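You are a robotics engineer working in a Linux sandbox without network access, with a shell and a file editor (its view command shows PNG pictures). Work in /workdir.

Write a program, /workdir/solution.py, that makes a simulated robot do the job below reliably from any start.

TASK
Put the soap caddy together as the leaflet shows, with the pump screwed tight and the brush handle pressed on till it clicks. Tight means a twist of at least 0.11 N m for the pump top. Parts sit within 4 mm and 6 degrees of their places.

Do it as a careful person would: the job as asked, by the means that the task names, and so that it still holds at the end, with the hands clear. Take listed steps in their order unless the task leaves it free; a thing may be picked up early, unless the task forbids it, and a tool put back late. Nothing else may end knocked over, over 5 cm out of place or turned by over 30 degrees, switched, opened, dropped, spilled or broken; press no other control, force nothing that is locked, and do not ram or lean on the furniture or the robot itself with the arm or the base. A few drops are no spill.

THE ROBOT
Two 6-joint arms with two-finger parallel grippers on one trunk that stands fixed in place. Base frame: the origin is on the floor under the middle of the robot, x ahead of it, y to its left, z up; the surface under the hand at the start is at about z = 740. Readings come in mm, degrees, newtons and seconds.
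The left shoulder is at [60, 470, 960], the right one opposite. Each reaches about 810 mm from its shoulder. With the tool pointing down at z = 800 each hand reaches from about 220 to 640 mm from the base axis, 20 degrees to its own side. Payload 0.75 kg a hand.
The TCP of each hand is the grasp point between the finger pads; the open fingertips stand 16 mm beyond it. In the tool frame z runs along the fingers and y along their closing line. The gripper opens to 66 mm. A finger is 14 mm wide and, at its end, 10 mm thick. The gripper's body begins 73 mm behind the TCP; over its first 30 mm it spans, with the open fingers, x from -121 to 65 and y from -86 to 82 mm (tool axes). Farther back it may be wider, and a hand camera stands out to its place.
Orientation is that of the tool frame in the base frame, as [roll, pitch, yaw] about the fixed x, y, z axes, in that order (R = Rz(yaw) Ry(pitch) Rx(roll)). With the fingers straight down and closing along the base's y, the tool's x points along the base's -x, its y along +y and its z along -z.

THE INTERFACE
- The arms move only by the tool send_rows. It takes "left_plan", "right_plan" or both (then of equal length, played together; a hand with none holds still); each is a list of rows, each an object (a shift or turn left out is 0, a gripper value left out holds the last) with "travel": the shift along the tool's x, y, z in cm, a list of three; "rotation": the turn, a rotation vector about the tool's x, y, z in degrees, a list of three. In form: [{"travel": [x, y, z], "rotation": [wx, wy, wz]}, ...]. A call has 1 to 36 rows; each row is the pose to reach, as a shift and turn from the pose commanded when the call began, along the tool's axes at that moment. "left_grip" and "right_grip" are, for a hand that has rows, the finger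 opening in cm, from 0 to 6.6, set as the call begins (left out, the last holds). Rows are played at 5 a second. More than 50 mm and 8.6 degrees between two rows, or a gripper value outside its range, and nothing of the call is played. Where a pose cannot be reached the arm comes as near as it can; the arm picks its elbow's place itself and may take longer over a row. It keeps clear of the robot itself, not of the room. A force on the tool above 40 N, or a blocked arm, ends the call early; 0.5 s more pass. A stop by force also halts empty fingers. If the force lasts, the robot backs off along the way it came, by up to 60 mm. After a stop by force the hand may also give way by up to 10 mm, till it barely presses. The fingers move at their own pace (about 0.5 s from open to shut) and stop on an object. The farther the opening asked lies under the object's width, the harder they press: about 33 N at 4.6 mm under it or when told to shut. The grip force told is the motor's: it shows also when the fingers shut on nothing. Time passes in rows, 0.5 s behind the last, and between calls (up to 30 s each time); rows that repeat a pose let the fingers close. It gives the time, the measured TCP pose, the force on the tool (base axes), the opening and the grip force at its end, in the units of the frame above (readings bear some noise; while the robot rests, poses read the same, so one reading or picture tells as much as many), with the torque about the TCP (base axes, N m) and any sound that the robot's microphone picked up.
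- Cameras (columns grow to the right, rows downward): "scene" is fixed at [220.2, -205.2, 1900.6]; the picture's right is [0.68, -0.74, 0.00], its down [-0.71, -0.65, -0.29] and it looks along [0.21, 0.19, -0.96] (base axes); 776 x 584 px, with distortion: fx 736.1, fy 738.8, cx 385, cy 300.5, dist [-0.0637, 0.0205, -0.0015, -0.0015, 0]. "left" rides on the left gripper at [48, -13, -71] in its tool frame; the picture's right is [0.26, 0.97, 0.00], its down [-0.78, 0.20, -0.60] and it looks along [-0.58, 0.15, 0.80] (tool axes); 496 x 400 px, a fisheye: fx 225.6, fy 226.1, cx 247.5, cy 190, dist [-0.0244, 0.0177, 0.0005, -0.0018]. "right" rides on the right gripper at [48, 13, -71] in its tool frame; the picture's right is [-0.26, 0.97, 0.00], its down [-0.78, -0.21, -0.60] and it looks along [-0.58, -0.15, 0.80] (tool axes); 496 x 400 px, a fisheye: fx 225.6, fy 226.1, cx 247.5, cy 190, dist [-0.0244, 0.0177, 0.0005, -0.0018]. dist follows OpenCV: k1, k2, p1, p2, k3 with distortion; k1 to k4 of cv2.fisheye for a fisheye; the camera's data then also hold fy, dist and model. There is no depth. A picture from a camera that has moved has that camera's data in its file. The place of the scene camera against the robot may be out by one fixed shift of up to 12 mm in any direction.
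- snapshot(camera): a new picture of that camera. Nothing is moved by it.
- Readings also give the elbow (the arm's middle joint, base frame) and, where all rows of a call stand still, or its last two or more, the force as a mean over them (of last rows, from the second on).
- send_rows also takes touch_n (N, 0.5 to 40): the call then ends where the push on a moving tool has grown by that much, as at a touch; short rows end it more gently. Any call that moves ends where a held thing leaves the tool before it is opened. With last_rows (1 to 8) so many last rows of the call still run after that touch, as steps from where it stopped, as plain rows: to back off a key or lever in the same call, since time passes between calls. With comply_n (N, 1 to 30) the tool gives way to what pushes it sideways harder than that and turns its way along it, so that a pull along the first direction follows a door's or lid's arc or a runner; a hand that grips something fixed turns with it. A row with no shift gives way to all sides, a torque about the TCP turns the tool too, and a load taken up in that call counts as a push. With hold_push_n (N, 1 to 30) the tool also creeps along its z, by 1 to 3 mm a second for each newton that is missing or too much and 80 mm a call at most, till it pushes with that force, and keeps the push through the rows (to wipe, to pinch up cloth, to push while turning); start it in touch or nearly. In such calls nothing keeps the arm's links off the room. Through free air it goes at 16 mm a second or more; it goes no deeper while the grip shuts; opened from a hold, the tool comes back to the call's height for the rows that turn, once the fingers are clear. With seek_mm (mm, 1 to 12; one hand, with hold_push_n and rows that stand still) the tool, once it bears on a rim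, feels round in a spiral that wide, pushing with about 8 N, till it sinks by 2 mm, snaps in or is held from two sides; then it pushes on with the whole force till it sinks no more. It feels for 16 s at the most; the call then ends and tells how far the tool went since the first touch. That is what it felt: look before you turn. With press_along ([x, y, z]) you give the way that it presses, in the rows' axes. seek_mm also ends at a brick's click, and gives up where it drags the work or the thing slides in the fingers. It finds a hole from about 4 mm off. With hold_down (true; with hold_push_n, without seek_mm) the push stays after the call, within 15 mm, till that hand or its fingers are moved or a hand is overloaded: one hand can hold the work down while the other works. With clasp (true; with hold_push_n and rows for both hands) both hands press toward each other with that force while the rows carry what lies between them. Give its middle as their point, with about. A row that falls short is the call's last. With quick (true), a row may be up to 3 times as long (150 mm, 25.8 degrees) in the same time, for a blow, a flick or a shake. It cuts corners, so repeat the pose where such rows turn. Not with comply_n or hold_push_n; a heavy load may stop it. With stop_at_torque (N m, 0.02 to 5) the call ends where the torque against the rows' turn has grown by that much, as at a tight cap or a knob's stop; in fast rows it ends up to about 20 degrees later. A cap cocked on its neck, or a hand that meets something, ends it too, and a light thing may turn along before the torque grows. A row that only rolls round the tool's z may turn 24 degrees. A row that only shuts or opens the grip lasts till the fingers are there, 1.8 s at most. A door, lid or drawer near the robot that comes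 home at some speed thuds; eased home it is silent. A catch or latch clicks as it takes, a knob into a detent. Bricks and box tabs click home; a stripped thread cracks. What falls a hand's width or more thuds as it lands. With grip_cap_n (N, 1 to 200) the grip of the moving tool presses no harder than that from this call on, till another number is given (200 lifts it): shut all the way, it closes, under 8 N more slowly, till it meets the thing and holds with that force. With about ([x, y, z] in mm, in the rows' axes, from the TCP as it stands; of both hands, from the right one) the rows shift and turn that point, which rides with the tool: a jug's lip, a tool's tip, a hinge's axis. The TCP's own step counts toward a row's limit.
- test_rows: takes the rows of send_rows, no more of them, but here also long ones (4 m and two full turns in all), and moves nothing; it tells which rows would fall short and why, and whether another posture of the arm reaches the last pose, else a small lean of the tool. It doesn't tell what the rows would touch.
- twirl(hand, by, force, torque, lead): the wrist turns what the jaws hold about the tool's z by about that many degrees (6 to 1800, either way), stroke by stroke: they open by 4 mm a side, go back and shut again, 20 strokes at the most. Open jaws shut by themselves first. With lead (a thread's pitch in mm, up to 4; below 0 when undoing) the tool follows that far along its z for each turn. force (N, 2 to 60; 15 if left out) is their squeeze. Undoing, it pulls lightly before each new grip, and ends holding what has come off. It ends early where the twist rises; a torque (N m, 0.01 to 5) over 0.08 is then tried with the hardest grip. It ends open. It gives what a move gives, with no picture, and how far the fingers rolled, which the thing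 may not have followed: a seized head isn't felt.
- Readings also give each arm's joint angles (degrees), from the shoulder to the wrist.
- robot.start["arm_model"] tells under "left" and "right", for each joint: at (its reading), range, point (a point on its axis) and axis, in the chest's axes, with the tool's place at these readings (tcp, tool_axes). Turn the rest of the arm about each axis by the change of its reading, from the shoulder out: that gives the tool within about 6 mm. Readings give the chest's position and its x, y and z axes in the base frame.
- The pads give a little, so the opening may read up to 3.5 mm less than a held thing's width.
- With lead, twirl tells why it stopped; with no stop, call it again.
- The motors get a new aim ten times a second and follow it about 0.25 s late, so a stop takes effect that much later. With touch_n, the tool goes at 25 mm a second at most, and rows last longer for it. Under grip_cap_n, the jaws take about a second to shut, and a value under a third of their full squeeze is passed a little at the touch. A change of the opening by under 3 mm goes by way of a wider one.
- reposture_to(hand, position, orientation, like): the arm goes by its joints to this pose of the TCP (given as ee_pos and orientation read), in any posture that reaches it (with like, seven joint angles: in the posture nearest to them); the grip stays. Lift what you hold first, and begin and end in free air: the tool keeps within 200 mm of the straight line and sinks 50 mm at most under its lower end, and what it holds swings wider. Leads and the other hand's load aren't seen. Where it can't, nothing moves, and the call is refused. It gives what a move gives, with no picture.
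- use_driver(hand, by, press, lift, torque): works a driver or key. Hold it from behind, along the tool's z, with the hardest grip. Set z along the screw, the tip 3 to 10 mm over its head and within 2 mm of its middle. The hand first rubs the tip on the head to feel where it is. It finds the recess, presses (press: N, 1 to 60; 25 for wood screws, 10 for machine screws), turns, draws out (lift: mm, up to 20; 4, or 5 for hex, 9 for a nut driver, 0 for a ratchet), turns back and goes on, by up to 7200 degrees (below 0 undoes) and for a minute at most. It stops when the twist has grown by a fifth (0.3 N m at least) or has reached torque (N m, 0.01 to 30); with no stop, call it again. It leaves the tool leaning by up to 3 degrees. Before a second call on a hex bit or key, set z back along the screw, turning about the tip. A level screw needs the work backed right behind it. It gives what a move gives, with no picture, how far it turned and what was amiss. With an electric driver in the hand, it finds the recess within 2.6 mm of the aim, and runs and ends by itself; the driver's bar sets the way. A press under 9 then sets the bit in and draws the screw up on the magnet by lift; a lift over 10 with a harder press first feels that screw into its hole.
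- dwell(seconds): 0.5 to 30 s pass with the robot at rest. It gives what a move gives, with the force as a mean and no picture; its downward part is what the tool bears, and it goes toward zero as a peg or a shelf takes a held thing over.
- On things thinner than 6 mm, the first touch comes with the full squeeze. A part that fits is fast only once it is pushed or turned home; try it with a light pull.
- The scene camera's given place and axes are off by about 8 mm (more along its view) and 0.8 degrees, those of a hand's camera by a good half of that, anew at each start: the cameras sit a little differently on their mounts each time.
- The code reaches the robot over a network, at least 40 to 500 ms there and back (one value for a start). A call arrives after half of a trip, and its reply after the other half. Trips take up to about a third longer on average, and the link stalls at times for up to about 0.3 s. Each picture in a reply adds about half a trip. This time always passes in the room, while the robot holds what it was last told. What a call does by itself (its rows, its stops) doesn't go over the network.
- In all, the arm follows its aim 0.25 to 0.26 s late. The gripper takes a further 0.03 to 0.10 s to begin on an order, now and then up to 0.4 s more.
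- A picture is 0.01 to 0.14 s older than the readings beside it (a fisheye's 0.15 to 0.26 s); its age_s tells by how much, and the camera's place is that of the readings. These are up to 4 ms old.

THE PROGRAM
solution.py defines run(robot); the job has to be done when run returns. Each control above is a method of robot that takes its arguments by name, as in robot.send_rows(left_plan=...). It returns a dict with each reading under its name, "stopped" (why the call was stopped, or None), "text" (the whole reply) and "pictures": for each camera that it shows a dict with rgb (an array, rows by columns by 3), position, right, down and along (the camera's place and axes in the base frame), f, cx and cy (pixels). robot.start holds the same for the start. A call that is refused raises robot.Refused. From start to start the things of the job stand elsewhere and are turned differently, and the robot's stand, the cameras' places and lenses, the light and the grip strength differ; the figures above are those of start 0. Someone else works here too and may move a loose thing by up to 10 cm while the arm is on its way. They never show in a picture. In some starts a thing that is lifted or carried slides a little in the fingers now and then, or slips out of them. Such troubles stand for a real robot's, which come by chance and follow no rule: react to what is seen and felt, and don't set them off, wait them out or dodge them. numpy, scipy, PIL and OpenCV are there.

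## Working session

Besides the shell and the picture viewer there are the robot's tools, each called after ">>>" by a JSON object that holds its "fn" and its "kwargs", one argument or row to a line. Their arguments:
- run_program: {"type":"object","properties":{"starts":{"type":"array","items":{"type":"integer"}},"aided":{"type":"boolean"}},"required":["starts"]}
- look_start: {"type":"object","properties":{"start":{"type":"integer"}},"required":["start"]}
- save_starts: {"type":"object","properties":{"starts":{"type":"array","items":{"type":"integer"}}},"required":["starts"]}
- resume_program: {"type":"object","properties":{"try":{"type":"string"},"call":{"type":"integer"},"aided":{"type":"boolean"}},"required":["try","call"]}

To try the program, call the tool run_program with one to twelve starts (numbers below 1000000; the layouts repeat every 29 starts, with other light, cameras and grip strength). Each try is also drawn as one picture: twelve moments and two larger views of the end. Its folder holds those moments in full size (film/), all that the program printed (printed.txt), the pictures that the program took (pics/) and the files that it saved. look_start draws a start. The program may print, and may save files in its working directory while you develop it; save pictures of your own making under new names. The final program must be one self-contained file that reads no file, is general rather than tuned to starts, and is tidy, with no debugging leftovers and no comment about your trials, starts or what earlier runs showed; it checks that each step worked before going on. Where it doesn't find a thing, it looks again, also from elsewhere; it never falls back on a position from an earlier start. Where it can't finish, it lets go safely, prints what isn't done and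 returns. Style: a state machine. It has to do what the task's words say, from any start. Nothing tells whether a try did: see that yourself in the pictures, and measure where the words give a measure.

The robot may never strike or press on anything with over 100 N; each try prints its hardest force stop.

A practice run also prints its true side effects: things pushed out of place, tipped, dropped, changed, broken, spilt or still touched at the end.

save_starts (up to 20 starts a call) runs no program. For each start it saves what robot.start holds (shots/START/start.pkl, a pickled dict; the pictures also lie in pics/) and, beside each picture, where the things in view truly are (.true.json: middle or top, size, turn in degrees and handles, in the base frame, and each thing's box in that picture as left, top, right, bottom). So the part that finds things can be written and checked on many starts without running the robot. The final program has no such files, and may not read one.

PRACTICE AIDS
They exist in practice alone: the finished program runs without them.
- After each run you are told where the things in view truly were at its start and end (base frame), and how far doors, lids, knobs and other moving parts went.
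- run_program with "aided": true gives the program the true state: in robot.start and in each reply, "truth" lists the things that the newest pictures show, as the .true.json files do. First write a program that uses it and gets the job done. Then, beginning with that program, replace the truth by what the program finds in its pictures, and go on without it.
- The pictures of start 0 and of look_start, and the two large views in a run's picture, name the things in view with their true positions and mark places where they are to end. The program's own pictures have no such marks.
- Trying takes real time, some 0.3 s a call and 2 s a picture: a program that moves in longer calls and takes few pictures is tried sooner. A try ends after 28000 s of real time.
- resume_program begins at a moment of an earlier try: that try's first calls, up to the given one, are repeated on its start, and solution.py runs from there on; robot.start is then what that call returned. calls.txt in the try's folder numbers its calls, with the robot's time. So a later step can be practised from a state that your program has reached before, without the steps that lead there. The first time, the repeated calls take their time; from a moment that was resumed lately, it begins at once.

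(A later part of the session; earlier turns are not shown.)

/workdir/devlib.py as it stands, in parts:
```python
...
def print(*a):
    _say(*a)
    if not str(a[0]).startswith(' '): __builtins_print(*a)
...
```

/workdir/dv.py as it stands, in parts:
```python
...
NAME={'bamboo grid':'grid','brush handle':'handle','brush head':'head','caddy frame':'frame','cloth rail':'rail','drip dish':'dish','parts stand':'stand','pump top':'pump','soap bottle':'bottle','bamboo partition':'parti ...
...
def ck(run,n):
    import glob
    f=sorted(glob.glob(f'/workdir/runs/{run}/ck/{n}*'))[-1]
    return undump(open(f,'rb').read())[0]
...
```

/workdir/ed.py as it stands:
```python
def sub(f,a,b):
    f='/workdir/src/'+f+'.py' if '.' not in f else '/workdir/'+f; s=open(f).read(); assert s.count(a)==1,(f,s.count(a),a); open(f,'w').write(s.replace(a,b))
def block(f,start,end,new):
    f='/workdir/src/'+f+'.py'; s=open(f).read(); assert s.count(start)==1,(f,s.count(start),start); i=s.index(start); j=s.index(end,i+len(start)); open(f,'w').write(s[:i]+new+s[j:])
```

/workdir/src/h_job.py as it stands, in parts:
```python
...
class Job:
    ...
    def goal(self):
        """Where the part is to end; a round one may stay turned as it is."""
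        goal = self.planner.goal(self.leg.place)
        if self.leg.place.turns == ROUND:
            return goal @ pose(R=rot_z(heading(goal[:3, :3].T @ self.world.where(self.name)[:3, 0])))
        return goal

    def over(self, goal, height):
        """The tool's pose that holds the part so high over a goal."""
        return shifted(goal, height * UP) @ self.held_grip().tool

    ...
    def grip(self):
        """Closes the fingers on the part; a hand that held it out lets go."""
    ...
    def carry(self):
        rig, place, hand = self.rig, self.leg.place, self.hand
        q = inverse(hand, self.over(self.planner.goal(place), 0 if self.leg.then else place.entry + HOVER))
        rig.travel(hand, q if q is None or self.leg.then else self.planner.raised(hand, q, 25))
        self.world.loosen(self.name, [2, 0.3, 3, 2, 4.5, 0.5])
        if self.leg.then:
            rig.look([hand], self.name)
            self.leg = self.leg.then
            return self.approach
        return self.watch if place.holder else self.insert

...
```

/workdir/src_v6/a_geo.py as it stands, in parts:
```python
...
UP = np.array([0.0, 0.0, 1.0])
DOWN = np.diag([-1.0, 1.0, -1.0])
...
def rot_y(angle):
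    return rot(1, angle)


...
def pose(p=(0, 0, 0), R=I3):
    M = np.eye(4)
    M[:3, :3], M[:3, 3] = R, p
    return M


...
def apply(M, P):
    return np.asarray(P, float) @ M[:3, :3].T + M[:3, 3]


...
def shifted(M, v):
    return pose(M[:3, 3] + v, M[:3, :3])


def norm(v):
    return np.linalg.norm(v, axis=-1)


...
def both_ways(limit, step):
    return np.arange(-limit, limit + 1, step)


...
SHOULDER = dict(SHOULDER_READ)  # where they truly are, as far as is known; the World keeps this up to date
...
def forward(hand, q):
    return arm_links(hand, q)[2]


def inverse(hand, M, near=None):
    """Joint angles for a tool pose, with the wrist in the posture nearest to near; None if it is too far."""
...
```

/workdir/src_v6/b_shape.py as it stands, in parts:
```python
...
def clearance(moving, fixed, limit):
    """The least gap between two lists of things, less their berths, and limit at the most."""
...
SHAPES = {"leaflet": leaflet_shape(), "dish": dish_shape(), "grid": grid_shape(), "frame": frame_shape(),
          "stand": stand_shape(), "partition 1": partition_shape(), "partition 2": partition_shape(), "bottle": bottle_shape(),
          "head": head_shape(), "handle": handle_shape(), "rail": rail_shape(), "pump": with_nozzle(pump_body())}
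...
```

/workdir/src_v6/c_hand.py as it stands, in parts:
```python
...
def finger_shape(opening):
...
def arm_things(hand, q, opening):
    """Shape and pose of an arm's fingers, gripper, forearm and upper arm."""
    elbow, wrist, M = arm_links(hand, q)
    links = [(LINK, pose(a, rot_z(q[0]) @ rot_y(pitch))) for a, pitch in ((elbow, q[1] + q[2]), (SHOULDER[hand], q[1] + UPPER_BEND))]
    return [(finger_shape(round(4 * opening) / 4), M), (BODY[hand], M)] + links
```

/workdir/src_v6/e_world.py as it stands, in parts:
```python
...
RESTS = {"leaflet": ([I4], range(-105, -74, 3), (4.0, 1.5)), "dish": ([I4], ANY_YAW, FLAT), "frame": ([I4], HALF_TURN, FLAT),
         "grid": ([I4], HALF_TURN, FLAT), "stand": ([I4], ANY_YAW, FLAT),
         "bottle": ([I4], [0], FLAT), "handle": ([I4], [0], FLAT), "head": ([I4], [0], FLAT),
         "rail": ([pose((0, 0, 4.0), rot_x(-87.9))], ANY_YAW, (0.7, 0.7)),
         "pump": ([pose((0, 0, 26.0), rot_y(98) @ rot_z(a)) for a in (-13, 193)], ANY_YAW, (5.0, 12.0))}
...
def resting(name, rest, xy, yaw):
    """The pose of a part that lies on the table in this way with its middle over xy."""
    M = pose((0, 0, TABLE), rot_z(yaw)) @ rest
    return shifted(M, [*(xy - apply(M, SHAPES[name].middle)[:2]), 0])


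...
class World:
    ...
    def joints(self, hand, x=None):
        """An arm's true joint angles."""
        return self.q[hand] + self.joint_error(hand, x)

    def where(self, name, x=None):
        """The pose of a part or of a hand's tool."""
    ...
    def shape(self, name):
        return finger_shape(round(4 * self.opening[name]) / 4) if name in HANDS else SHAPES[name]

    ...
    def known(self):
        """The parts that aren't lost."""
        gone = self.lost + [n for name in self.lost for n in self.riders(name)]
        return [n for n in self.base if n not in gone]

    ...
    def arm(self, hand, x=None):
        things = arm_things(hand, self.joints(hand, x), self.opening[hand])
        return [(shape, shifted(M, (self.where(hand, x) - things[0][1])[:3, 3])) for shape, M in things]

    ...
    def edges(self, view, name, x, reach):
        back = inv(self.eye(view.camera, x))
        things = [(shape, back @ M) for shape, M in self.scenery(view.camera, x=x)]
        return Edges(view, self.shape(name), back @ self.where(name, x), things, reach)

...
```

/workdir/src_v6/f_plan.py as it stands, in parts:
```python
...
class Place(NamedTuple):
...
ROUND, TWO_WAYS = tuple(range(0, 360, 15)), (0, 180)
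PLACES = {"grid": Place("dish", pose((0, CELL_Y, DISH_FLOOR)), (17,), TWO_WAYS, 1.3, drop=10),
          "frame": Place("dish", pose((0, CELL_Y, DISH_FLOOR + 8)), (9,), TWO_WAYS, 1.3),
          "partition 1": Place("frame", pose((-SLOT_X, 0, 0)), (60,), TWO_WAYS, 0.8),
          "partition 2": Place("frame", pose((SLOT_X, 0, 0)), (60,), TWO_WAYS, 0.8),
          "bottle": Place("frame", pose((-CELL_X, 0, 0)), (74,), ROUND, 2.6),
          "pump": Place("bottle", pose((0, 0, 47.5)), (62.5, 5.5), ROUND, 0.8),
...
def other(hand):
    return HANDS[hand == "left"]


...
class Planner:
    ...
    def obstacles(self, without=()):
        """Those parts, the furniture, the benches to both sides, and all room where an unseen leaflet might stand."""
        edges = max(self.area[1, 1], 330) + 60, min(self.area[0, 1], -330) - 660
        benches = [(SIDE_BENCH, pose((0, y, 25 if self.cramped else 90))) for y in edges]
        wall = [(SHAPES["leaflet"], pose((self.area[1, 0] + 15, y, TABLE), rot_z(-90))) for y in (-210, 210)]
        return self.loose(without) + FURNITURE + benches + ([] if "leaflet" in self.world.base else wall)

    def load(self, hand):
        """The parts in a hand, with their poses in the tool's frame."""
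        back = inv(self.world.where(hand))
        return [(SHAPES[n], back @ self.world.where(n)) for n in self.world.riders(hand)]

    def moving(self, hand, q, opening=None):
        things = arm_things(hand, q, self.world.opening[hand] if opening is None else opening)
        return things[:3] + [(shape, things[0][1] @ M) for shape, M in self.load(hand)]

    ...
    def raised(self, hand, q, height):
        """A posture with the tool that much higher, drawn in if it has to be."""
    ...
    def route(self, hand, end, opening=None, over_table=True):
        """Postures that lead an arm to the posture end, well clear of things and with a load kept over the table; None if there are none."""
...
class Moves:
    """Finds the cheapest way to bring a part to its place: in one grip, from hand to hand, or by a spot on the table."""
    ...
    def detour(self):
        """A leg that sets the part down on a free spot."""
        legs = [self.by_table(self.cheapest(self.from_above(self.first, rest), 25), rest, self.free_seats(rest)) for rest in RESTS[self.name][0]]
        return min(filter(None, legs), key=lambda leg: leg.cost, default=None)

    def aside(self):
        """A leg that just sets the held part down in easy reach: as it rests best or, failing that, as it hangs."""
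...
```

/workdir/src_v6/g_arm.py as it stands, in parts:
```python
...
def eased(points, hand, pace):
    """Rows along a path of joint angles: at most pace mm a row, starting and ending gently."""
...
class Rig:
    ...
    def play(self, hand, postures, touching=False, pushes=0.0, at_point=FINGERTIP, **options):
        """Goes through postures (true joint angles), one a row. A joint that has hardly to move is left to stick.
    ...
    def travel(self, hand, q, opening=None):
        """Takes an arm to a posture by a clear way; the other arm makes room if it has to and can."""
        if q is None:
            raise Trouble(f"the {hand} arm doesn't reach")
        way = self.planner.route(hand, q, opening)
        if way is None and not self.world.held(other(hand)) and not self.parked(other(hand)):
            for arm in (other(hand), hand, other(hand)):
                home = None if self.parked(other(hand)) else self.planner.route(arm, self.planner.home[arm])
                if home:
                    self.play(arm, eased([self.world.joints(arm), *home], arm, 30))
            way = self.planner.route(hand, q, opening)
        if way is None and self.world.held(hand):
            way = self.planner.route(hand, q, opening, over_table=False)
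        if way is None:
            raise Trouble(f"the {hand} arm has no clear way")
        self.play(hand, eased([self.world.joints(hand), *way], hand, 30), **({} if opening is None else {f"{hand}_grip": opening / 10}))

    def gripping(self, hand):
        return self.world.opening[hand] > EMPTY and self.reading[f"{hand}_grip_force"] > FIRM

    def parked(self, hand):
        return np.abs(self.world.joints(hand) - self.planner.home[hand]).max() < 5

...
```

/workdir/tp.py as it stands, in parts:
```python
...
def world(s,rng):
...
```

View /workdir/runs/042_start191/film.png

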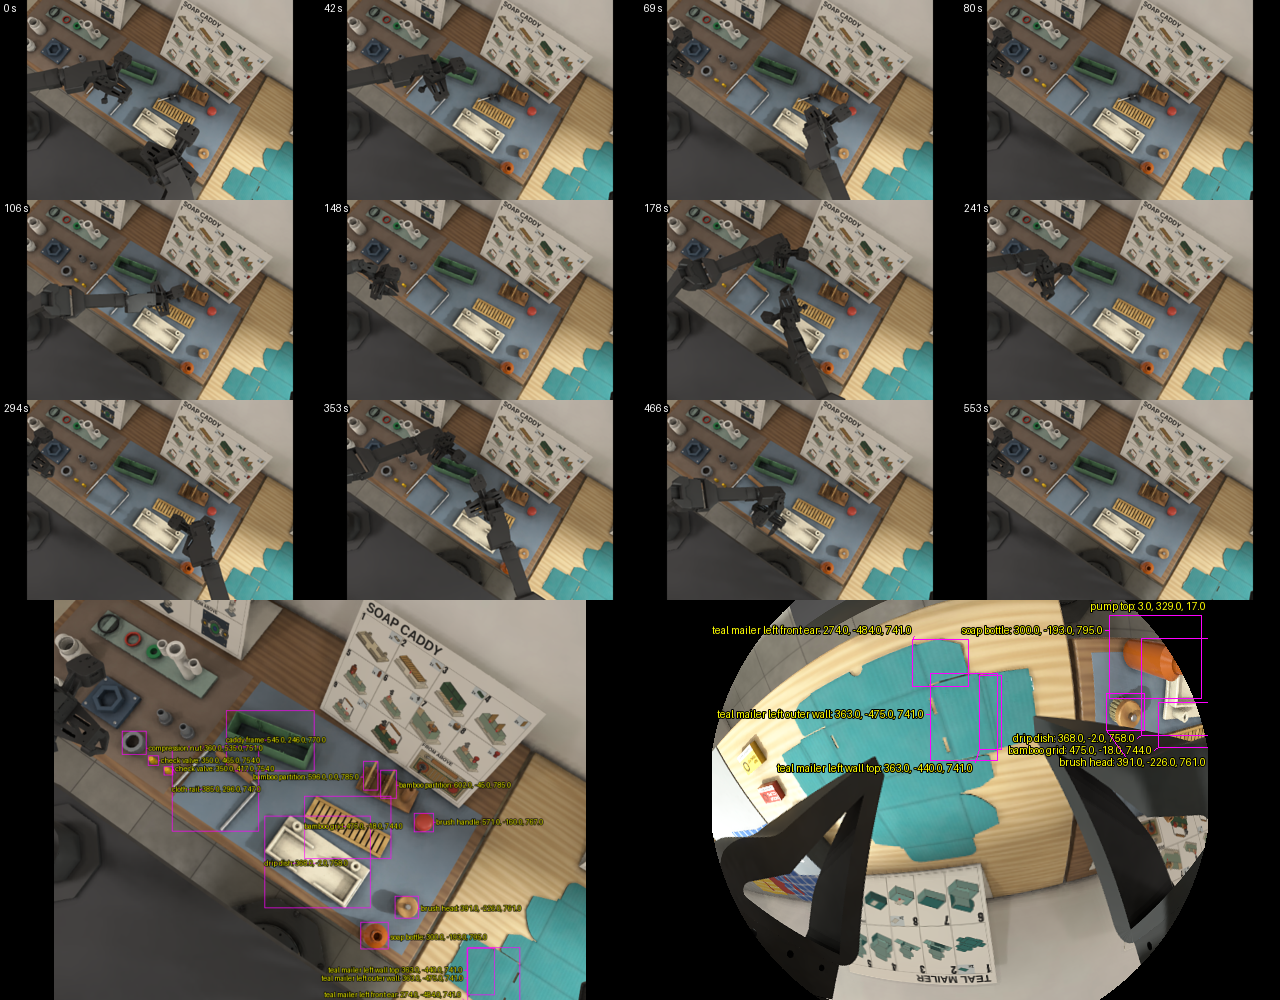

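```bash
cd /workdir && export OMP_NUM_THREADS=1 OPENBLAS_NUM_THREADS=1; cat > t28.py <<'E'
from dv import *
R=sys.argv[1]; a,b=int(sys.argv[2]),int(sys.argv[3]); nm=sys.argv[4]; h=sys.argv[5]
L=load(R)['log']
for e in L:
    if a<=e['n']<=b:
        r=e['r']; T=[t for t in (r or {}).get('truth',[]) if NAME.get(t['name'])==nm and 'centre' in t]
        print(e['n'],e['name'],e['k'].get('camera',''),r.get('time_s'),r.get(h+'_ee_pos'),r.get(h+'_orientation'),r.get(h+'_gripper_width'),r.get(h+'_wrist_force'),[(v['centre'],v.get('yaw'),v.get('tilt')) for v in T],r.get('heard') or '')
E
python t28.py 042_start191 22 45 pump left; sed -n 110,330p src/f_plan.py
```

```text
22 snapshot left None None None None None [([513.0, 35.0, 756.0], 94.0, 99)] 
23 send_rows  99.8 [494.8, 49.4, 791.6] [167.1, 20.1, 133.6] 17.3 [-3.5, 3.8, 1.3] [([513.0, 35.0, 756.0], 94.0, 99)] 
24 snapshot left None None None None None [([513.0, 35.0, 756.0], 94.0, 99)] 
25 send_rows  103.3 [495.7, 47.3, 788.4] [167.2, 20.6, 133.4] 17.3 [-4.0, 3.6, 1.1] [([513.0, 35.0, 756.0], 94.0, 99)] 
26 send_rows  104.8 [503.6, 45.4, 772.6] [167.1, 20.7, 133.4] 17.3 [-3.9, 4.8, 0.6] [([513.0, 35.0, 756.0], 94.0, 99)] 
27 send_rows  105.8 [504.3, 45.2, 772.7] [166.9, 20.7, 133.2] 3.6 [-3.6, 4.0, 1.3] [([513.0, 35.0, 756.0], 94.0, 99)] 
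28 send_rows  107.7 [505.7, 44.6, 809.9] [166.7, 20.8, 133.4] 3.6 [1.4, -1.2, -2.5] [([515.0, 34.0, 794.0], 93.0, 98)] 
29 snapshot left None None None None None [([515.0, 34.0, 794.0], 93.0, 98)] 
30 send_rows  111.9 [402.2, 141.8, 812.1] [-167.5, 23.4, -173.5] 4.0 [3.0, -3.5, -1.9] [([421.0, 135.0, 790.0], -146.0, 138)] 
31 snapshot left None None None None None [([421.0, 135.0, 790.0], -146.0, 138)] 
32 send_rows  132.0 [295.5, 349.9, 845.7] [-168.1, 21.1, 118.6] 4.0 [4.0, -0.7, -2.3] [([292.0, 329.0, 826.0], 146.0, 138)] 
33 snapshot left None None None None None [([292.0, 329.0, 826.0], 146.0, 138)] 
34 send_rows  134.3 [294.7, 349.5, 818.3] [-168.3, 20.9, 118.1] 4.0 [0.5, 0.8, 1.5] [([292.0, 330.0, 799.0], 145.0, 139)] 
35 send_rows  135.6 [295.0, 349.5, 808.5] [-168.4, 21.0, 118.1] 4.0 [0.4, 0.5, 1.4] [([292.0, 330.0, 789.0], 145.0, 139)] 
36 send_rows  137.2 [296.2, 349.8, 806.9] [-168.6, 21.1, 118.1] 4.0 [-0.6, 0.3, 6.3] [([293.0, 330.0, 787.0], 145.0, 138)] 
37 send_rows  138.1 [296.0, 349.9, 806.9] [-168.5, 21.0, 118.1] 4.0 [0.7, 0.2, 1.7] [([293.0, 330.0, 787.0], 145.0, 138)] 
38 send_rows  138.9 [296.0, 349.8, 806.9] [-168.5, 21.1, 118.1] 4.0 [0.1, -0.8, 1.6] [([293.0, 330.0, 787.0], 145.0, 138)] 
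39 send_rows  140.3 [296.0, 349.8, 806.9] [-168.5, 21.0, 118.2] 15.8 [-0.2, 0.2, -0.2] [([151.0, 384.0, 70.0], -15.0, 140)] thud
40 send_rows  142.8 [295.5, 374.8, 855.8] [-168.8, 20.8, 118.1] 15.8 [-0.1, 0.2, -1.9] [([3.0, 329.0, 17.0], 87.0, 99)] 
41 snapshot left None None None None None [([3.0, 329.0, 17.0], 87.0, 99)] 
42 dwell  146.3 [296.2, 374.9, 856.6] [-168.9, 20.9, 118.1] 15.8 [-0.7, 0.2, -2.4] [([3.0, 329.0, 17.0], 87.0, 99)] 
43 send_rows  147.2 [296.3, 374.9, 856.6] [-168.9, 20.8, 118.1] 15.8 [-0.4, -0.4, -0.4] [([3.0, 329.0, 17.0], 87.0, 99)] 
44 send_rows  148.1 [296.3, 374.8, 856.7] [-168.9, 20.8, 118.1] 15.8 [0.2, -0.3, -1.8] [([3.0, 329.0, 17.0], 87.0, 99)] 
45 send_rows  150.2 [296.8, 392.8, 892.9] [-169.0, 20.6, 118.4] 15.8 [0.7, -1.0, -3.3] [([3.0, 329.0, 17.0], 87.0, 99)] 
    return HANDS[hand == "left"]


def strain(q):
    """How ill a posture suits fine work: stretched out, near a joint's end or with a straight wrist. Infinite if it is none."""
    if q is None or (q < JOINT_MIN).any() or (q > JOINT_MAX).any():
        return np.inf
    ends = np.maximum(0, 1 - np.minimum(q - JOINT_MIN, JOINT_MAX - q) / [10, 10, 25, 10, 10, 15])
    return 3 * ends @ ends + 4 * max(0, 1 - abs(q[4]) / 25) ** 2 + (q[3] / 90) ** 2 + 0.3 * (q[5] / 160) ** 2


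def sunk(name, grip):
    """How far a part reaches in between the fingers, near enough to be touched by them."""
    x, y, z = (apply(inv(grip.tool), SHAPES[name].points) - FINGERTIP).T
    return -z[(np.abs(x) < 9 - 0.3 * z) & (np.abs(y) > grip.width / 2 - 8) & (np.abs(y) < grip.opening / 2 + 12)].min(initial=-5)


def backed(M, distance):
    return M @ pose(-distance * UP)


class Planner:
    """Chooses ways and viewpoints that the arms reach and that keep clear of everything."""

    def __init__(self, world):
        self.world = world
        self.area = np.array([[250.0, -330], [600, 330]])
        self.cramped = False  # whether it makes do with shallow grips and with less room over the benches
        self.home = {hand: self.parking(hand) for hand in HANDS}

    def parking(self, hand):
        """The posture at the table's side in which an arm hides least of it from the scene camera."""
        eye, ahead = self.world.eye("scene")[:3, 3], inverse(hand, pose((300, SHOULDER[hand][1], 980), DOWN))
        rays = unit(np.stack(np.meshgrid(*np.linspace(*WORKSPACE, 16).T), -1).reshape(-1, 3) - eye)

        def cost(q):
            return np.isfinite(cast_all(arm_things(hand, q, WIDE), eye, rays)[0]).mean() + abs(q[0]) / 1000

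        return min((ahead + [turn * np.sign(SHOULDER[hand][1]), 0, 0, 0, 0, 0] for turn in range(0, 81, 20)), key=cost)

    def loose(self, without=()):
        """The parts that no hand holds."""
        return self.world.parts([*without, *(n for hand in HANDS for n in self.world.riders(hand))])

    def obstacles(self, without=()):
        """Those parts, the furniture, the benches to both sides, and all room where an unseen leaflet might stand."""
        edges = max(self.area[1, 1], 330) + 60, min(self.area[0, 1], -330) - 660
        benches = [(SIDE_BENCH, pose((0, y, 25 if self.cramped else 90))) for y in edges]
        wall = [(SHAPES["leaflet"], pose((self.area[1, 0] + 15, y, TABLE), rot_z(-90))) for y in (-210, 210)]
        return self.loose(without) + FURNITURE + benches + ([] if "leaflet" in self.world.base else wall)

    def load(self, hand):
        """The parts in a hand, with their poses in the tool's frame."""
        back = inv(self.world.where(hand))
        return [(SHAPES[n], back @ self.world.where(n)) for n in self.world.riders(hand)]

    def moving(self, hand, q, opening=None):
        things = arm_things(hand, q, self.world.opening[hand] if opening is None else opening)
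        return things[:3] + [(shape, things[0][1] @ M) for shape, M in self.load(hand)]

    def goal(self, place):
        """The pose of a place; if its holder isn't in its own place yet, the pose that it will have."""
        holder = place.holder
        if holder in PLACES and self.world.holder.get(holder) != PLACES[holder].holder:
            return self.goal(PLACES[holder]) @ place.seat
        return (I4 if holder is None else self.world.where(holder)) @ place.seat

    def miss(self, name):
        """How a part lies against its place, turned as near as may be: its shift where it enters its guide, and its turn."""
        place = PLACES[name]
        D = pose(-place.entry * UP) @ inv(self.goal(place)) @ self.world.where(name) @ pose(place.entry * UP)
        yaw = heading(D[:3, 0])
        return between(I4, D @ pose(R=rot_z(-yaw if place.turns == ROUND else wrapped(yaw, 180) - yaw)))

    def off_centre(self, name):
        """The shift that would set the bottle or the brush head in the middle of its cell over the dish."""
        middle = self.goal(PLACES["frame"]) @ PLACES[name].seat
        return (middle - self.world.where(name))[:3, 3] * [1, 1, 0]

    def seated(self, name):
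        """Whether a part is down in its guides; beside them or on top of them it would be farther off."""
        place, miss, corners = PLACES[name], self.miss(name), SHAPES[name].corners
        tipped = (corners @ from_vector(miss[3:])[2] - corners[:, 2]).max()
        return norm(miss[:2]) < place.play + 4.5 and -14 < miss[2] < place.drop - max(0, tipped - 2.5) and norm(miss[3:]) < 7

    def settle(self, name):
        """Enters a seated part as resting in its place."""
        world, place, miss = self.world, PLACES[name], self.miss(name)
        M = world.where(name) if place.turns == ROUND else self.goal(place) @ nudge(miss)
        world.put(name, M, place.holder, [1, 1, 1, 1, 1, 3 if place.turns == ROUND else 0.6])
        seat = place.seat @ pose(R=rot_z(heading((inv(self.goal(place)) @ M)[:3, 0]) * (place.turns == ROUND)))
        lean = 0.3 if name in ("grid", "frame", "bottle", "head") else 2
        world.expect(name, seat, [place.play + 0.5, place.play + 0.5, 20 if name == "pump" else 0.3, lean, lean, 20])

    def rise(self, name):
        """How far a part has to go straight up to be clear of the others."""
        M, others = self.world.where(name), self.loose([name] + self.world.riders(name))
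        return next((h for h in np.arange(RISE, 120, 10) if clearance([(SHAPES[name], shifted(M, h * UP))], others, 6) >= 6), RISE)

    # -- ways

    def raised(self, hand, q, height):
        """A posture with the tool that much higher, drawn in if it has to be."""
        M = shifted(forward(hand, q), height * UP)
        inward = unit((SHOULDER[hand] - backed(M, HAND)[:3, 3]) * [1, 1, 0])
        for pull in range(0, 200, 10):
            lifted = inverse(hand, shifted(M, pull * inward), q)
            if lifted is not None and lifted[2] > min(q[2], 30) and (lifted[3:] > JOINT_MIN[3:]).all() and (lifted[3:] < JOINT_MAX[3:]).all():
                return lifted
        return q

    def route(self, hand, end, opening=None, over_table=True):
        """Postures that lead an arm to the posture end, well clear of things and with a load kept over the table; None if there are none."""
        start = self.world.joints(hand)
        fixed = self.obstacles() + self.moving(other(hand), self.world.joints(other(hand))) + self.world.arm(other(hand))[3:]
        load, opening = self.load(hand), self.world.opening[hand] if opening is None else opening

        def gap(q, limit):
            things = arm_things(hand, q, opening)
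            return clearance(things[:3] + [(shape, things[0][1] @ M) for shape, M in load], fixed, limit)

        def length(a, b):
            return np.abs(b - a) @ [9, 9, 7, 3, 4, 2.5]

        ends = [(start, gap(start, 20)), (end, gap(end, 20))]
        if ends[1][1] < 0:
            return None

        @functools.lru_cache(maxsize=None)
        def free(a, b, margin):
            a, b, done = np.array(a), np.array(b), 0.0
            while done < length(a, b):
                q = a + (b - a) * done / length(a, b)
                need = min(margin, *(g - 1.5 + 0.05 * length(q, e) for e, g in ends))
                room = gap(q, need + 45) - need
                if room < 0:
                    return False
                done += max(room, 10)
            return True

        heights = (70, 120, 180) if self.world.lost else (0, 30, 70, 120, 180)
        outs, ins = ([self.raised(hand, q, h) for h in heights] for q in (start, end))
        hubs = [self.home[hand]]
        if load and over_table:
            middles = [self.area.mean(0) + [0, side * np.sign(SHOULDER[hand][1])] for side in (120, 240)]
            hubs = [q for q in (inverse(hand, pose((*xy, z), DOWN)) for xy in middles for z in (900, 980)) if q is not None]
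        ways = [[start, a, b, end] for a in outs for b in ins]
        ways += [[start, a, np.r_[c[:5], (a[5] + b[5]) / 2], b, end] for a in outs for b in ins for c in (self.raised(hand, (a + b) / 2, 90), *hubs)]
        ways.sort(key=lambda way: sum(length(a, b) + 40 * (length(a, b) > 1) for a, b in zip(way, way[1:])))
        for margin, way in itertools.product((20, 8), ways):
            if all(free(tuple(a), tuple(b), margin) for a, b in zip(way, way[1:])):
                return [b for a, b in zip(way, way[1:]) if length(a, b) > 1] or [end]
        return None

    # -- viewpoints

    def viewpoint(self, hand, subjects, point, keep_off=(), shun=()):
        """The posture from which a hand's camera tells most about how the subjects (shapes with poses) lie at a point.

        keep_off are things to come, which it leaves room for and looks past; shun are postures not to take again.
        """
        world = self.world
        fixed = self.obstacles()
        sight = unit(np.array([-0.36, 0, 0.93]))
        options = []
        for azimuth, slope, distance, roll in itertools.product(range(0, 360, 30), (20, 35, 55, 75), (160, 210, 270, 340), range(0, 360, 90)):
            R = rot_z(azimuth) @ rot_y(90 + slope) @ rot_z(roll) @ aligning(sight, UP)
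            M = pose(point - R @ (distance * sight + world.mount(hand)[:3, 3]), R)
            q = inverse(hand, M)
            if strain(q) < 4 and all(np.abs(q - s).max() > 25 for s in shun):
                options.append((q, M))
        hiding = self.loose() + list(keep_off[:3]) + list(subjects)
        scored = []
        for q, M in options:
            eye = M @ world.mount(hand)
            doubt = sum(np.linalg.inv(self.information(eye, hiding + [(finger_shape(WIDE), M)], *s, point)) for s in subjects)
            weights = np.array([1, 1, 0.5, 1, 1, 1])
            scored.append((np.log(np.diag(doubt) @ weights) + 0.15 * strain(q) + 0.002 * np.abs(q - world.joints(hand)).max(), q))
        for _, q in sorted(scored, key=lambda s: s[0]):
            things = arm_things(hand, q, WIDE)[:3]
            if clearance(things, fixed, 15) >= 15 and clearance(things, keep_off, 10) >= 10:
                return q
        return None

    @staticmethod
    def information(eye, things, shape, M, point):
        """What the edges of a shape that are in sight tell about its shift at a point and its turn."""
        points, stretches, _ = shape.samples(apply(inv(M), eye[:3, 3]))
        step = len(points) // 60 + 1
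        points, stretches = apply(M, points[::step]), stretches[::step] @ M[:3, :3].T * step
        far, rays = norm(points - eye[:3, 3]), unit(points - eye[:3, 3])
        local = rays @ eye[:3, :3]
        seen = (local[:, 2] > 0.55) & (np.abs(local[:, 1]) < 0.7) & (cast_all(things, eye[:3, 3], rays)[0] > far - 1.5)
        across = np.cross(stretches, rays)[seen]
        rates = np.c_[unit(across), np.radians(np.cross(points[seen] - point, unit(across)))]
        return (rates.T * norm(across) * (150 / far[seen]) ** 3) @ rates / 10 + np.eye(6) / 4


class Leg(NamedTuple):
    """A move of a part in one grip. With a grip of no width the part is dragged."""

    cost: float
    hand: str
    grip: Grip
    place: Place
    then: object = None  # the leg of the other hand, which takes the part over in the air


class Moves:
    """Finds the cheapest way to bring a part to its place: in one grip, from hand to hand, or by a spot on the table."""

    def __init__(self, planner, name, failed):
        """failed are legs that led to trouble; grips like theirs cost more."""
        world = planner.world
        self.planner, self.world, self.name, self.shape, self.failed = planner, world, name, SHAPES[name], failed
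        self.others, self.obstacles = (things([name] + world.riders(name)) for things in (planner.loose, planner.obstacles))
        self.source, self.memo = Place(None, world.where(name), (planner.rise(name) - HOVER,)), {}
        self.ends = [Place(None, planner.goal(PLACES[name].turned(a)), PLACES[name].gates, (a,)) for a in PLACES[name].turns]
        self.holder = world.holder[name] if world.holder[name] in HANDS else None
        self.all = self.legs(GRIPS[name] + SHALLOW_GRIPS.get(name, []) * planner.cramped)
        self.first = self.all
```

```bash
cd /workdir && sed -n 330,540p src/f_plan.py
```

```text
        self.first = self.all
        if self.holder:
            width = world.opening[self.holder]
            grip = Grip(inv(self.source.seat) @ world.where(self.holder), width, min(WIDE, width + 12), 0)
            self.first = [Leg(0, self.holder, grip, self.source)]

    def legs(self, grips):
        return [Leg(g.cost + self.shyness(hand, g), hand, g, self.source) for hand in HANDS for g in grips]

    def shyness(self, hand, grip):
        return 1.5 * sum(leg.hand == hand and np.abs((leg.grip.tool - grip.tool) * [50, 50, 50, 1]).max() < 15 for leg in self.failed)

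    # -- costs

    def remembered(self, function, leg, place):
        if place is self.source and self.holder:
            return 0.0
        M, lift = place.seat @ leg.grip.tool, max(RISE, place.entry + HOVER)
        key = function.__name__, leg.hand, lift, leg.grip.width, (np.round(M[:3] * [50, 50, 50, 1]) + 0.0).tobytes()
        if key not in self.memo:
            self.memo[key] = function(leg, M, lift, place)
        return self.memo[key]

    def reach(self, leg, place):
        """The cost of the postures that grip the part at a place, come and go there, and rise from there."""
        def reach(leg, M, lift, _):
            cost = 0.5 * (1 + M[2, 2]) + strain(inverse(leg.hand, M)) if M[2, 2] < 0.2 else np.inf
            if cost < np.inf and strain(inverse(leg.hand, backed(M, STANDOFF))) < np.inf:
                return cost + 0.3 * strain(inverse(leg.hand, shifted(M, (lift + 6) * UP)))
            return np.inf

        return self.remembered(reach, leg, place)

    def room(self, leg, place):
        """The cost of how near those postures come to things."""
        def room(leg, M, lift, place):
            least, grip = 10, leg.grip
            for N, lifted in [(backed(M, d), False) for d in (0, 15, STANDOFF)] + [(shifted(M, f * lift * UP), True) for f in (0, 0.5, 1)]:
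                q = inverse(leg.hand, N)
                if q is None:
                    return np.inf
                things = arm_things(leg.hand, q, grip.width if lifted else grip.opening)[:3]
                things[0] = things[0][0], shifted(N, 3 * UP)  # the fingertips may touch what the part stands on
                least = clearance(things, self.obstacles, least)
                if not lifted and not (leg.hand == self.holder and leg.grip is self.first[0].grip):
                    least = clearance([(finger_shape(grip.opening), N), things[1]], [(self.shape, place.seat)], least - 2) + 2
                if least < 1:
                    return np.inf
            return 4 / least - 0.4

        return self.remembered(room, leg, place)

    def ranked(self, legs, *also):
        """The legs that can be done, the cheapest first, with the costs at their places and at those other places."""
        heap = [(leg.cost + sum(self.reach(leg, p) for p in (*also, leg.place)), i, False) for i, leg in enumerate(legs)]
        heapq.heapify(heap)
        while heap and heap[0][0] < np.inf:
            cost, i, whole = heapq.heappop(heap)
            if whole:
                yield legs[i]._replace(cost=cost)
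                continue
            for place in (*also, legs[i].place):
                cost += self.room(legs[i], place) if cost < np.inf else 0
            heapq.heappush(heap, (cost, i, True))

    def cheapest(self, legs, count):
        """For each hand the cheapest so many of the legs that differ in their grips."""
        found = {}
        for hand in HANDS:
            goal = len(found) + count
            for leg in self.ranked([leg for leg in legs if leg.hand == hand]):
                found.setdefault((hand, id(leg.grip)), leg)
                if len(found) == goal:
                    break
        return list(found.values())

    def to_ends(self, legs):
        return [leg._replace(place=end) for leg in legs for end in self.ends]

    def true_end(self, leg):
        return leg._replace(place=PLACES[self.name].turned(*leg.place.turns))

    # -- ways

    def direct(self):
        legs = [leg for leg in self.first if self.reach(leg, self.source) < np.inf]
        if self.holder:
            legs = [leg._replace(cost=2 * self.shyness(leg.hand, leg.grip)) for leg in legs]
        leg = next(self.ranked(self.to_ends(legs), self.source), None)
        return leg and self.true_end(leg)

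    def handover(self):
        """The first leg of a way from hand to hand, at the cost of both."""
        takes = self.cheapest(self.first, 120)
        gives = self.cheapest(self.to_ends([leg for leg in self.all if leg.grip.tool[2, 2] < 0.2 and leg.hand != self.holder]), 120)
        if not takes or not gives:
            return None
        A, B = (np.array([leg.grip.tool for leg in legs]) for legs in (takes, gives))
        apart = (A[:, :3, 2] @ B[:, :3, 2].T < 0.45) & (norm((A @ [0, 0, 8, 1])[:, None] - B @ [0, 0, 8, 1]) > 17)
        pairs = sorted((takes[i].cost + gives[j].cost, i, j) for i, j in zip(*np.nonzero(apart)) if takes[i].hand != gives[j].hand)
        fitting = []
        for cost, i, j in pairs[:1500]:
            a, b = ([(shape, backed(leg.grip.tool, d)) for d in (0, 25) for shape in (finger_shape(leg.grip.opening), BODY[leg.hand])]
                    for leg in (takes[i], gives[j]))
            gap = clearance(a[:2], b[:2], 15)
            gap = min(clearance(a[:2], b[2:], gap), clearance(a[2:], b[:2], gap)) if gap > 5 else gap
            if gap > 5:
                fitting.append((cost + 15 / gap - 1, takes[i], gives[j]))
            if len(fitting) == 25:
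                break
        meetings = [(cost + extra + self.reach(a, spot) + self.reach(b, spot), a, b, spot)
                    for cost, a, b in sorted(fitting, key=lambda f: f[0])[:10] for extra, spot in self.meeting_spots(a, b)]
        best = None
        for cost, a, b, spot in sorted(meetings, key=lambda m: m[0])[:300]:
            if cost < (best.cost if best else np.inf) and clearance([(self.shape, spot.seat)], self.obstacles, 25) >= 25:
                cost += 3 * (self.room(a, spot) + self.room(b, spot))
                if cost < (best.cost if best else np.inf):
                    best = Leg(cost, a.hand, a.grip, spot, self.true_end(b))
        return best

    def meeting_spots(self, a, b):
        """Places low over the table where two grips come from their arms' own sides, each with the cost of its height."""
        left, right = (leg.grip.tool[:3, 2] for leg in sorted((a, b), key=lambda leg: leg.hand))
        across, ahead = unit(right - left), unit(right + left + 1e-3)
        ahead = unit(ahead - across * (ahead @ across))
        random, low, high = self.world.random, *self.planner.area
        for _ in range(100):
            R = from_vector(random.normal(0, 18, 3)) @ rot_y(random.uniform(110, 190)) @ np.array([np.cross(across, ahead), across, ahead])
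            middle = random.uniform((low[0] + 70, -120, TABLE + 50), (low[0] + 260, 120, TABLE + 220))
            yield (middle[2] - TABLE - 50) / 120, Place(None, pose(middle - R @ self.shape.middle, R))

    def by_table(self, takes, rest, seats):
        """The cheapest of the takes with a seat on the table as its end, at the cost of both legs."""
        gives = self.cheapest(self.to_ends(self.from_above(self.all, rest)), 25)
        ways = []
        for seat in itertools.islice(seats, 300 if takes and gives else 0):
            spot = Place(None, seat)
            ways.append((sum(min(leg.cost + self.reach(leg, spot) for leg in legs) for legs in (takes, gives)), spot))
        best = None
        for cost, spot in sorted(ways, key=lambda w: w[0])[:25]:
            if cost < (best.cost if best else np.inf):
                first, second = (next(self.ranked([leg._replace(place=spot) for leg in legs]), None) for legs in (takes, gives))
                if first and second and (not best or first.cost + second.cost < best.cost):
                    best = first._replace(cost=first.cost + second.cost)
        return best

    @staticmethod
    def from_above(legs, rest):
        """The legs whose grips suit a part that lies on the table in that way."""
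        return [leg for leg in legs if (rest @ leg.grip.tool)[2, 2] < -0.4
                and apply(rest @ leg.grip.tool, finger_shape(leg.grip.opening).corners)[:, 2].min() > -2]

    def within(self, seat, gap):
        corners = apply(seat, self.shape.corners)[:, :2]
        return (corners > self.planner.area[0]).all() and (corners < self.planner.area[1]).all() \
            and clearance([(self.shape, seat)], self.others, gap) >= gap

    def free_seats(self, rest):
        random = self.world.random
        seats = (resting(self.name, rest, random.uniform(*self.planner.area), random.uniform(0, 360)) for _ in range(4000))
        return (seat for seat in seats if self.within(seat, 25))

    def detour(self):
        """A leg that sets the part down on a free spot."""
        legs = [self.by_table(self.cheapest(self.from_above(self.first, rest), 25), rest, self.free_seats(rest)) for rest in RESTS[self.name][0]]
        return min(filter(None, legs), key=lambda leg: leg.cost, default=None)

    def aside(self):
        """A leg that just sets the held part down in easy reach: as it rests best or, failing that, as it hangs."""
        hanging, hand = pose(R=self.source.seat[:3, :3]), self.holder
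        for rest in (*RESTS[self.name][0], shifted(hanging, -apply(hanging, self.shape.corners)[:, 2].min() * UP)):
            legs = [leg._replace(place=Place(None, seat), cost=norm(seat[:3, 3] - SHOULDER[hand]) / 50)
                    for leg in self.from_above(self.first, rest) for seat in itertools.islice(self.free_seats(rest), 100)]
            for leg in self.ranked(legs):
                return leg
        return None

    def drag(self):
        """A leg that slides a flat part over the table, with the fingertips on top of it."""
        M, random = self.source.seat, self.world.random
        corners, middle = apply(M, self.shape.corners), apply(M, self.shape.middle)
        if self.holder or corners[:, 2].max() > TABLE + 11:
            return None
        top = corners[np.argsort(corners[:, 2])[-4:]]
        points = [top.mean(0) + f * (corner - top.mean(0)) for corner in top for f in (0.2, 0.5, 0.7)]
        grips = [g._replace(tool=inv(M) @ g.tool) for point, a, lean in itertools.product(points, range(0, 360, 20), (-60, -45, -30, 30, 45, 60))
                 for g in pinches(point + 7.3 * abs(np.sin(np.radians(lean))) * UP, rot_z(a) @ Y, -UP, 0, 0, [lean], 0, 4)]

        def seats():
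            for shift, turn in zip(random.uniform(-120, 120, (1500, 2)), random.uniform(-50, 50, 1500)):
                way = [shifted(*spun(M, middle, [f * turn]), [*(f * shift), 0]) for f in (1, 0.7, 0.4, 0.15)]
                if all(self.within(N, gap) for N, gap in zip(way, (15, 10, 6, 2))):
                    yield way[0]

        return self.by_table(self.cheapest(self.legs(grips), 25), shifted(M, -np.r_[M[:2, 3], TABLE]), seats())

    def best(self, toll):
        """The first leg of the cheapest way, or None; a second leg costs toll more."""
        best = self.direct()
        for way, extra in ((self.detour, toll), (self.handover, toll), (self.drag, toll + 4)):
            if not best or best.cost > extra + 1.5:
                leg = way()
                if leg and (not best or leg.cost + extra < best.cost):
                    best = leg._replace(cost=leg.cost + extra)
        return best
```

```bash
cd /workdir && export OMP_NUM_THREADS=1 OPENBLAS_NUM_THREADS=1; python - <<'E'
from ed import *
sub('f_plan','''        random = self.world.random
        seats = (resting(self.name, rest, random.uniform(*self.planner.area), random.uniform(0, 360)) for _ in range(4000))
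''','''        """Places on the table with room around them; a part that can roll is kept well away from the edges."""
        random, area = self.world.random, self.planner.area + np.array([[100, 70], [0, -70]]) * (PLACES[self.name].turns == ROUND)
        seats = (resting(self.name, rest, random.uniform(*area), random.uniform(0, 360)) for _ in range(4000))
''')
sub('f_plan','''        """A leg that just sets the held part down in easy reach: as it rests best or, failing that, as it hangs."""
        hanging, hand = pose(R=self.source.seat[:3, :3]), self.holder
        for rest in (*RESTS[self.name][0], shifted(hanging, -apply(hanging, self.shape.corners)[:, 2].min() * UP)):
            legs = [leg._replace(place=Place(None, seat), cost=norm(seat[:3, 3] - SHOULDER[hand]) / 50)
''','''        """A leg that just sets the held part down in easy reach: as it rests best or, failing that, as low as the grip allows."""
        leaning = [pose(R=rot_y(lean) @ DOWN @ self.first[0].grip.tool[:3, :3].T) for lean in both_ways(65, 5)]
        leaning = [shifted(M, -apply(M, self.shape.corners)[:, 2].min() * UP) for M in leaning]
        for rest in (*RESTS[self.name][0], *sorted(leaning, key=lambda M: apply(M, self.shape.middle)[2])):
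            legs = [leg._replace(place=Place(None, seat), cost=norm(seat[:3, 3] - SHOULDER[self.holder]) / 100)
''')
E
cat > t29.py <<'E'
from dv import *
job=ck('042_start191','031_choose'); w=job.world; print(job.planner.area)
m=Moves(job.planner,'pump',[]); t=time.time(); print(m.detour(),time.time()-t)
leg=m.aside(); print(time.time()-t); M=leg.place.seat; print(apply(M,SHAPES['pump'].middle),np.degrees(np.arccos(M[2,2])),(M@leg.grip.tool)[:3,2],leg.cost)
for r in RESTS['pump'][0]: print((r@m.first[0].grip.tool)[2,2], apply(r@m.first[0].grip.tool, finger_shape(16).corners)[:,2].min())
E
python t29.py; grep -v -E '^    arrive|^   look' runs/042_start183/trace.txt | cut -c1-170 | grep -n -B14 -A30 -m1 'no clear way'
```

```text
[[ 263.75 -256.54]
 [ 626.66  381.18]]
None 4.866311311721802
13.19584608078003
[449.12 142.82 760.93] 100.1518888755899 [ 0.87 -0.02 -0.5 ] 9.25957403450029
-0.4654829716661065 15.846826995004943
0.1875682322396421 -32.53035216629593
197-382 choose handle t=877 real=1762
198-383 approach handle t=877 real=1773 left cost 9.1 z [ 0.5 -0.9  0. ] at [-4.8  8.2  9. ] w 27 to None True
199-389 grip handle t=900 real=1798
200-  width 26.8 of 27 [-1.6  0.1  3.7 -0.2 -0.3 -0.1]
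201-392 lift handle t=906 real=1805
202-  slid [-2.7  3.8  0.6  1.9  2.2 -0.1] sunk 23.956926816236457 18.691342951089922
203-394 carry handle t=908 real=1811
204-396 approach handle t=914 real=1826 right cost 0.7 z [-0.2 -0.1 -1. ] at [ 0.7  0.4 46.4] w 39.6 to head False
205-400 grip handle t=924 real=1844
206-  width 38.0 of 39.6 [-0.6  0.2  0.6 -0.1  0.2  0. ]
207-407 lift handle t=937 real=1863
208-  slid [ 1.7  0.6  1.3  0.1 -0.8  0.2] sunk 26.042362921201082 24.538256967944058
209-408 carry handle t=937 real=1865
210-409 watch handle t=946 real=1880
211:In watch: the left arm has no clear way
212-409 recover handle t=946 real=1907
213-411 choose handle t=964 real=1929
214-411 carry handle t=964 real=1929
215-412 watch handle t=969 real=1934
216-In watch: the left arm has no clear way
217-412 recover handle t=969 real=1950
218-414 choose handle t=983 real=1974
219-414 carry handle t=983 real=1975
220-415 watch handle t=988 real=1981
221-In watch: the left arm has no clear way
222-415 recover handle t=988 real=2000
223-417 choose handle t=1002 real=2020
224-417 carry handle t=1002 real=2020
225-418 watch handle t=1007 real=2025
226-In watch: the left arm has no clear way
227-418 recover handle t=1007 real=2054
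228-420 choose handle t=1022 real=2077
229-420 carry handle t=1022 real=2078
230-421 watch handle t=1026 real=2084
231-In watch: the left arm has no clear way
232-421 recover handle t=1026 real=2108
233-423 choose handle t=1042 real=2133
234-423 carry handle t=1042 real=2144
235-424 insert handle t=1054 real=2160
236-427 press handle t=1058 real=2168
237-428 release handle t=1060 real=2170
238-432 check handle t=1066 real=2177
239-  placed handle [ -84.1 -257.2  -49.7    0.3   -0.1   -0. ]
240-433 choose handle t=1066 real=2179
241-434 approach handle t=1066 real=2186 right cost 0.7 z [ 0.  0. -1.] at [ 0.   0.  46.5] w 39.6 to head False
```

```bash
cd /workdir && export OMP_NUM_THREADS=1 OPENBLAS_NUM_THREADS=1; cat > t30.py <<'E'
from dv import *
job=ck('042_start183','409_watch'); w=job.world; p=job.planner
print('left',w.joints('left'),w.where('left')[:3,3],w.where('left')[:3,2],'right',w.joints('right'),w.where('right')[:3,3])
print('home',p.home['left'],p.area)
fixed=p.obstacles(); oth=p.moving('right',w.joints('right'))+w.arm('right')[3:]
for h in (0,30,70,120,180):
    q=p.raised('left',w.joints('left'),h); th=arm_things('left',q,66)[:3]
    print(h,q,forward('left',q)[:3,3],[round(clearance([t],fixed,50),1) for t in th],[round(clearance([t],oth,50),1) for t in th])
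names=[n for n in w.known()]
th=arm_things('left',w.joints('left'),66)[:3]
print({n:round(clearance(th,[(SHAPES[n],w.where(n))],50),1) for n in names},[round(clearance(th,[f],50),1) for f in fixed[-4:]])
print(p.route('left',p.home['left'],66), p.route('left',p.home['left']))
for f in np.linspace(0,1,21):
    q=w.joints('left')*(1-f)+f*p.home['left']; th=arm_things('left',q,66)[:3]; print(round(f,2),round(clearance(th,fixed,50),1),round(clearance(th,oth,50),1),end=' | ')
E
python t30.py; ls runs/042_start183/film
```

```text
left [-41.01  35.44 110.24   2.75 -28.71  75.69] [484.98  96.06 831.66] [ 0.66 -0.6  -0.45] right [ 64.08  48.24  48.46  -1.9   93.79 -13.11] [300.66  -0.79 883.76]
home [  0.   -20.35 126.27   0.    74.08   0.  ] [[ 256.74 -219.3 ]
 [ 610.4   417.93]]
0 [-41.01  35.44 110.24   2.75 -28.71  75.69] [484.98  96.06 831.66] [np.float64(42.8), np.float64(10.2), np.float64(29.5)] [np.float64(50.0), np.float64(4.5), np.float64(32.2)]
30 [-41.01  30.85 110.67   3.18 -24.57  75.22] [484.98  96.06 861.66] [np.float64(48.1), np.float64(22.5), np.float64(30.7)] [np.float64(50.0), np.float64(-20.7), np.float64(23.9)]
70 [-41.01  25.16 110.37   4.15 -18.58  74.17] [484.98  96.06 901.66] [50, np.float64(31.8), np.float64(50.0)] [np.float64(43.8), np.float64(-23.7), np.float64(12.6)]
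120 [-41.01  18.89 108.56   7.24 -10.54  70.99] [484.98  96.06 951.66] [50, np.float64(49.6), 50] [np.float64(33.1), np.float64(-28.6), np.float64(10.8)]
180 [-41.01  12.85 104.34  81.32  -1.34  -3.21] [ 484.98   96.06 1011.66] [50, 50, 50] [np.float64(21.1), np.float64(-3.9), np.float64(37.5)]
{'leaflet': 50, 'dish': np.float64(20.3), 'frame': np.float64(24.0), 'grid': np.float64(43.6), 'stand': 50, 'partition 1': np.float64(34.1), 'partition 2': np.float64(37.7), 'bottle': np.float64(21.6), 'handle': np.float64(46.1), 'head': 50, 'rail': np.float64(42.1), 'pump': np.float64(10.2)} [np.float64(43.0), np.float64(50.0), np.float64(50.0), 50]
None None
0.0 10.2 4.5 | 0.05 20.1 -13.1 | 0.1 35.8 -14.4 | 0.15 44.0 -15.8 | 0.2 49.8 -4.8 | 0.25 50.0 5.7 | 0.3 50.0 20.5 | 0.35 50 35.4 | 0.4 50 50.0 | 0.45 50 50.0 | 0.5 50 50 | 0.55 50 50 | 0.6 50.0 50 | 0.65 50.0 50 | 0.7 50 50 | 0.75 50 50 | 0.8 50 50 | 0.85 50 50 | 0.9 50 50 | 0.95 50 50 | 1.0 50 50 | 00_0s.png
01_75s.png
02_110s.png
03_174s.png
04_268s.png
05_368s.png
06_533s.png
07_695s.png
08_828s.png
09_983s.png
10_1123s.png
11_1320s.png
```

```bash
cd /workdir && export OMP_NUM_THREADS=1 OPENBLAS_NUM_THREADS=1; python - <<'E'
from ed import *
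sub('g_arm','''            for arm in (other(hand), hand, other(hand)):
                home = None if self.parked(other(hand)) else self.planner.route(arm, self.planner.home[arm])
                if home:
                    self.play(arm, eased([self.world.joints(arm), *home], arm, 30))
''','''            for arm in (other(hand), hand, other(hand)):
                if not self.parked(other(hand)):
                    self.make_room(arm)
''')
sub('g_arm','''    def gripping(self, hand):''','''    def make_room(self, hand):
        """Parks an arm if it has a clear way."""
        way = None if self.parked(hand) else self.planner.route(hand, self.planner.home[hand])
        if way:
            self.play(hand, eased([self.world.joints(hand), *way], hand, 30))

    def gripping(self, hand):''')
sub('h_job','''        rig, place, hand = self.rig, self.leg.place, self.hand
        q = inverse(hand, self.over(self.planner.goal(place), 0 if''','''        rig, place, hand = self.rig, self.leg.place, self.hand
        rig.make_room(other(hand))
        q = inverse(hand, self.over(self.planner.goal(place), 0 if''')
E
for s in 184 189 188 183 187; do echo == $s; grep -v -E '^    arrive|^   look' runs/042_start$s/trace.txt | cut -c1-150 | grep -B5 -E 'catches|should be' | grep -v -E '^[0-9]+ (watch|carry)'; done
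```

```text
== 184
70 insert grid t=220 real=562
  hover [ 1.1  2.2 21.2 -0.3 -0.2 -0.3] [0.3 0.2 0.2 0.4 0.1 0.1]
  settled [-0.8  0.8 20.   0.   0.   0.2]
  lowered 3.0 [-2.6  1.7 14.1  0.4  0.8 -0.1]
In insert: the grid catches
== 189
33 insert grid t=130 real=408
  hover [ 0.5  0.  20.8 -0.1  0.1  0.2] [0.4 0.3 0.2 0.3 0.1 0.2]
  settled [ 0.5  0.  20.8 -0.1  0.1  0.2]
  lowered 3.0 [ 2.   0.8  8.3  0.1 -0.5  0.1]
  lowered 0.0 [ 1.9  0.9  8.2  0.1 -0.5  0.2]
In insert: the grid catches
--
   adopt pump [0.45] [0. 0. 0. 0. 0. 0.]
   adopt pump [0.5, 0.63, 0.53, 0.61, 0.57] [0. 0. 0. 0. 0. 0.]
   adopt pump [0.51] [-0.1  0.1 -0.   0.  -0.   0. ]
   adopt pump [0.47, 0.0, 0.0, 0.0, 0.0, 0.0] [-0.1  0.1 -0.   0.  -0.   0. ]
   adopt pump [0.51] [-0.1  0.1 -0.   0.  -0.   0. ]
In check: the pump isn't where it should be
--
540 insert rail t=1323 real=2529
  hover [ 0.9 -2.5 30.1 -0.3  0.1 -0.6] [0.3 0.3 0.2 0.2 0.1 0.2]
  settled [ 1.1 -1.2 27.4 -0.1  0.  -0. ]
  lowered 12.0 [ 1.9  6.  24.7 -0.1 -1.1  0.6]
In insert: the rail catches
== 188
74 insert frame t=200 real=528
  hover [ 0.   0.4 15.4  0.2  0.1 -0.1] [0.3 0.3 0.2 0.2 0.1 0.2]
  settled [-0.3 -0.2 13.5 -0.1 -0.1  0.1]
  lowered -4.0 [ 1.3  0.7  6.8  0.1 -0.6  0.3]
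In insert: the frame catches
== 183
492 insert rail t=1218 real=2438
  hover [ 0.1 -0.7 30.7 -0.2  0.1 -0.4] [0.3 0.3 0.2 0.2 0.1 0.2]
  settled [-0.1  0.2 29.8  0.1  0.2 -0.1]
  lowered 12.0 [ 2.   3.5 26.  -0.8 -0.6  0.5]
In insert: the rail catches
== 187
136 insert partition 2 t=323 real=762
  hover [ 1.   0.2 65.7 -0.1 -0.4  0.1] [0.3 0.3 0.4 0.2 0.2 0.3]
  settled [ 0.9 -0.8 63.7  0.1 -0.   0. ]
  lowered 46.0 [ 1.5 -1.7 62.3 -0.3 -0.8 -0.2]
In insert: the partition 2 catches
```

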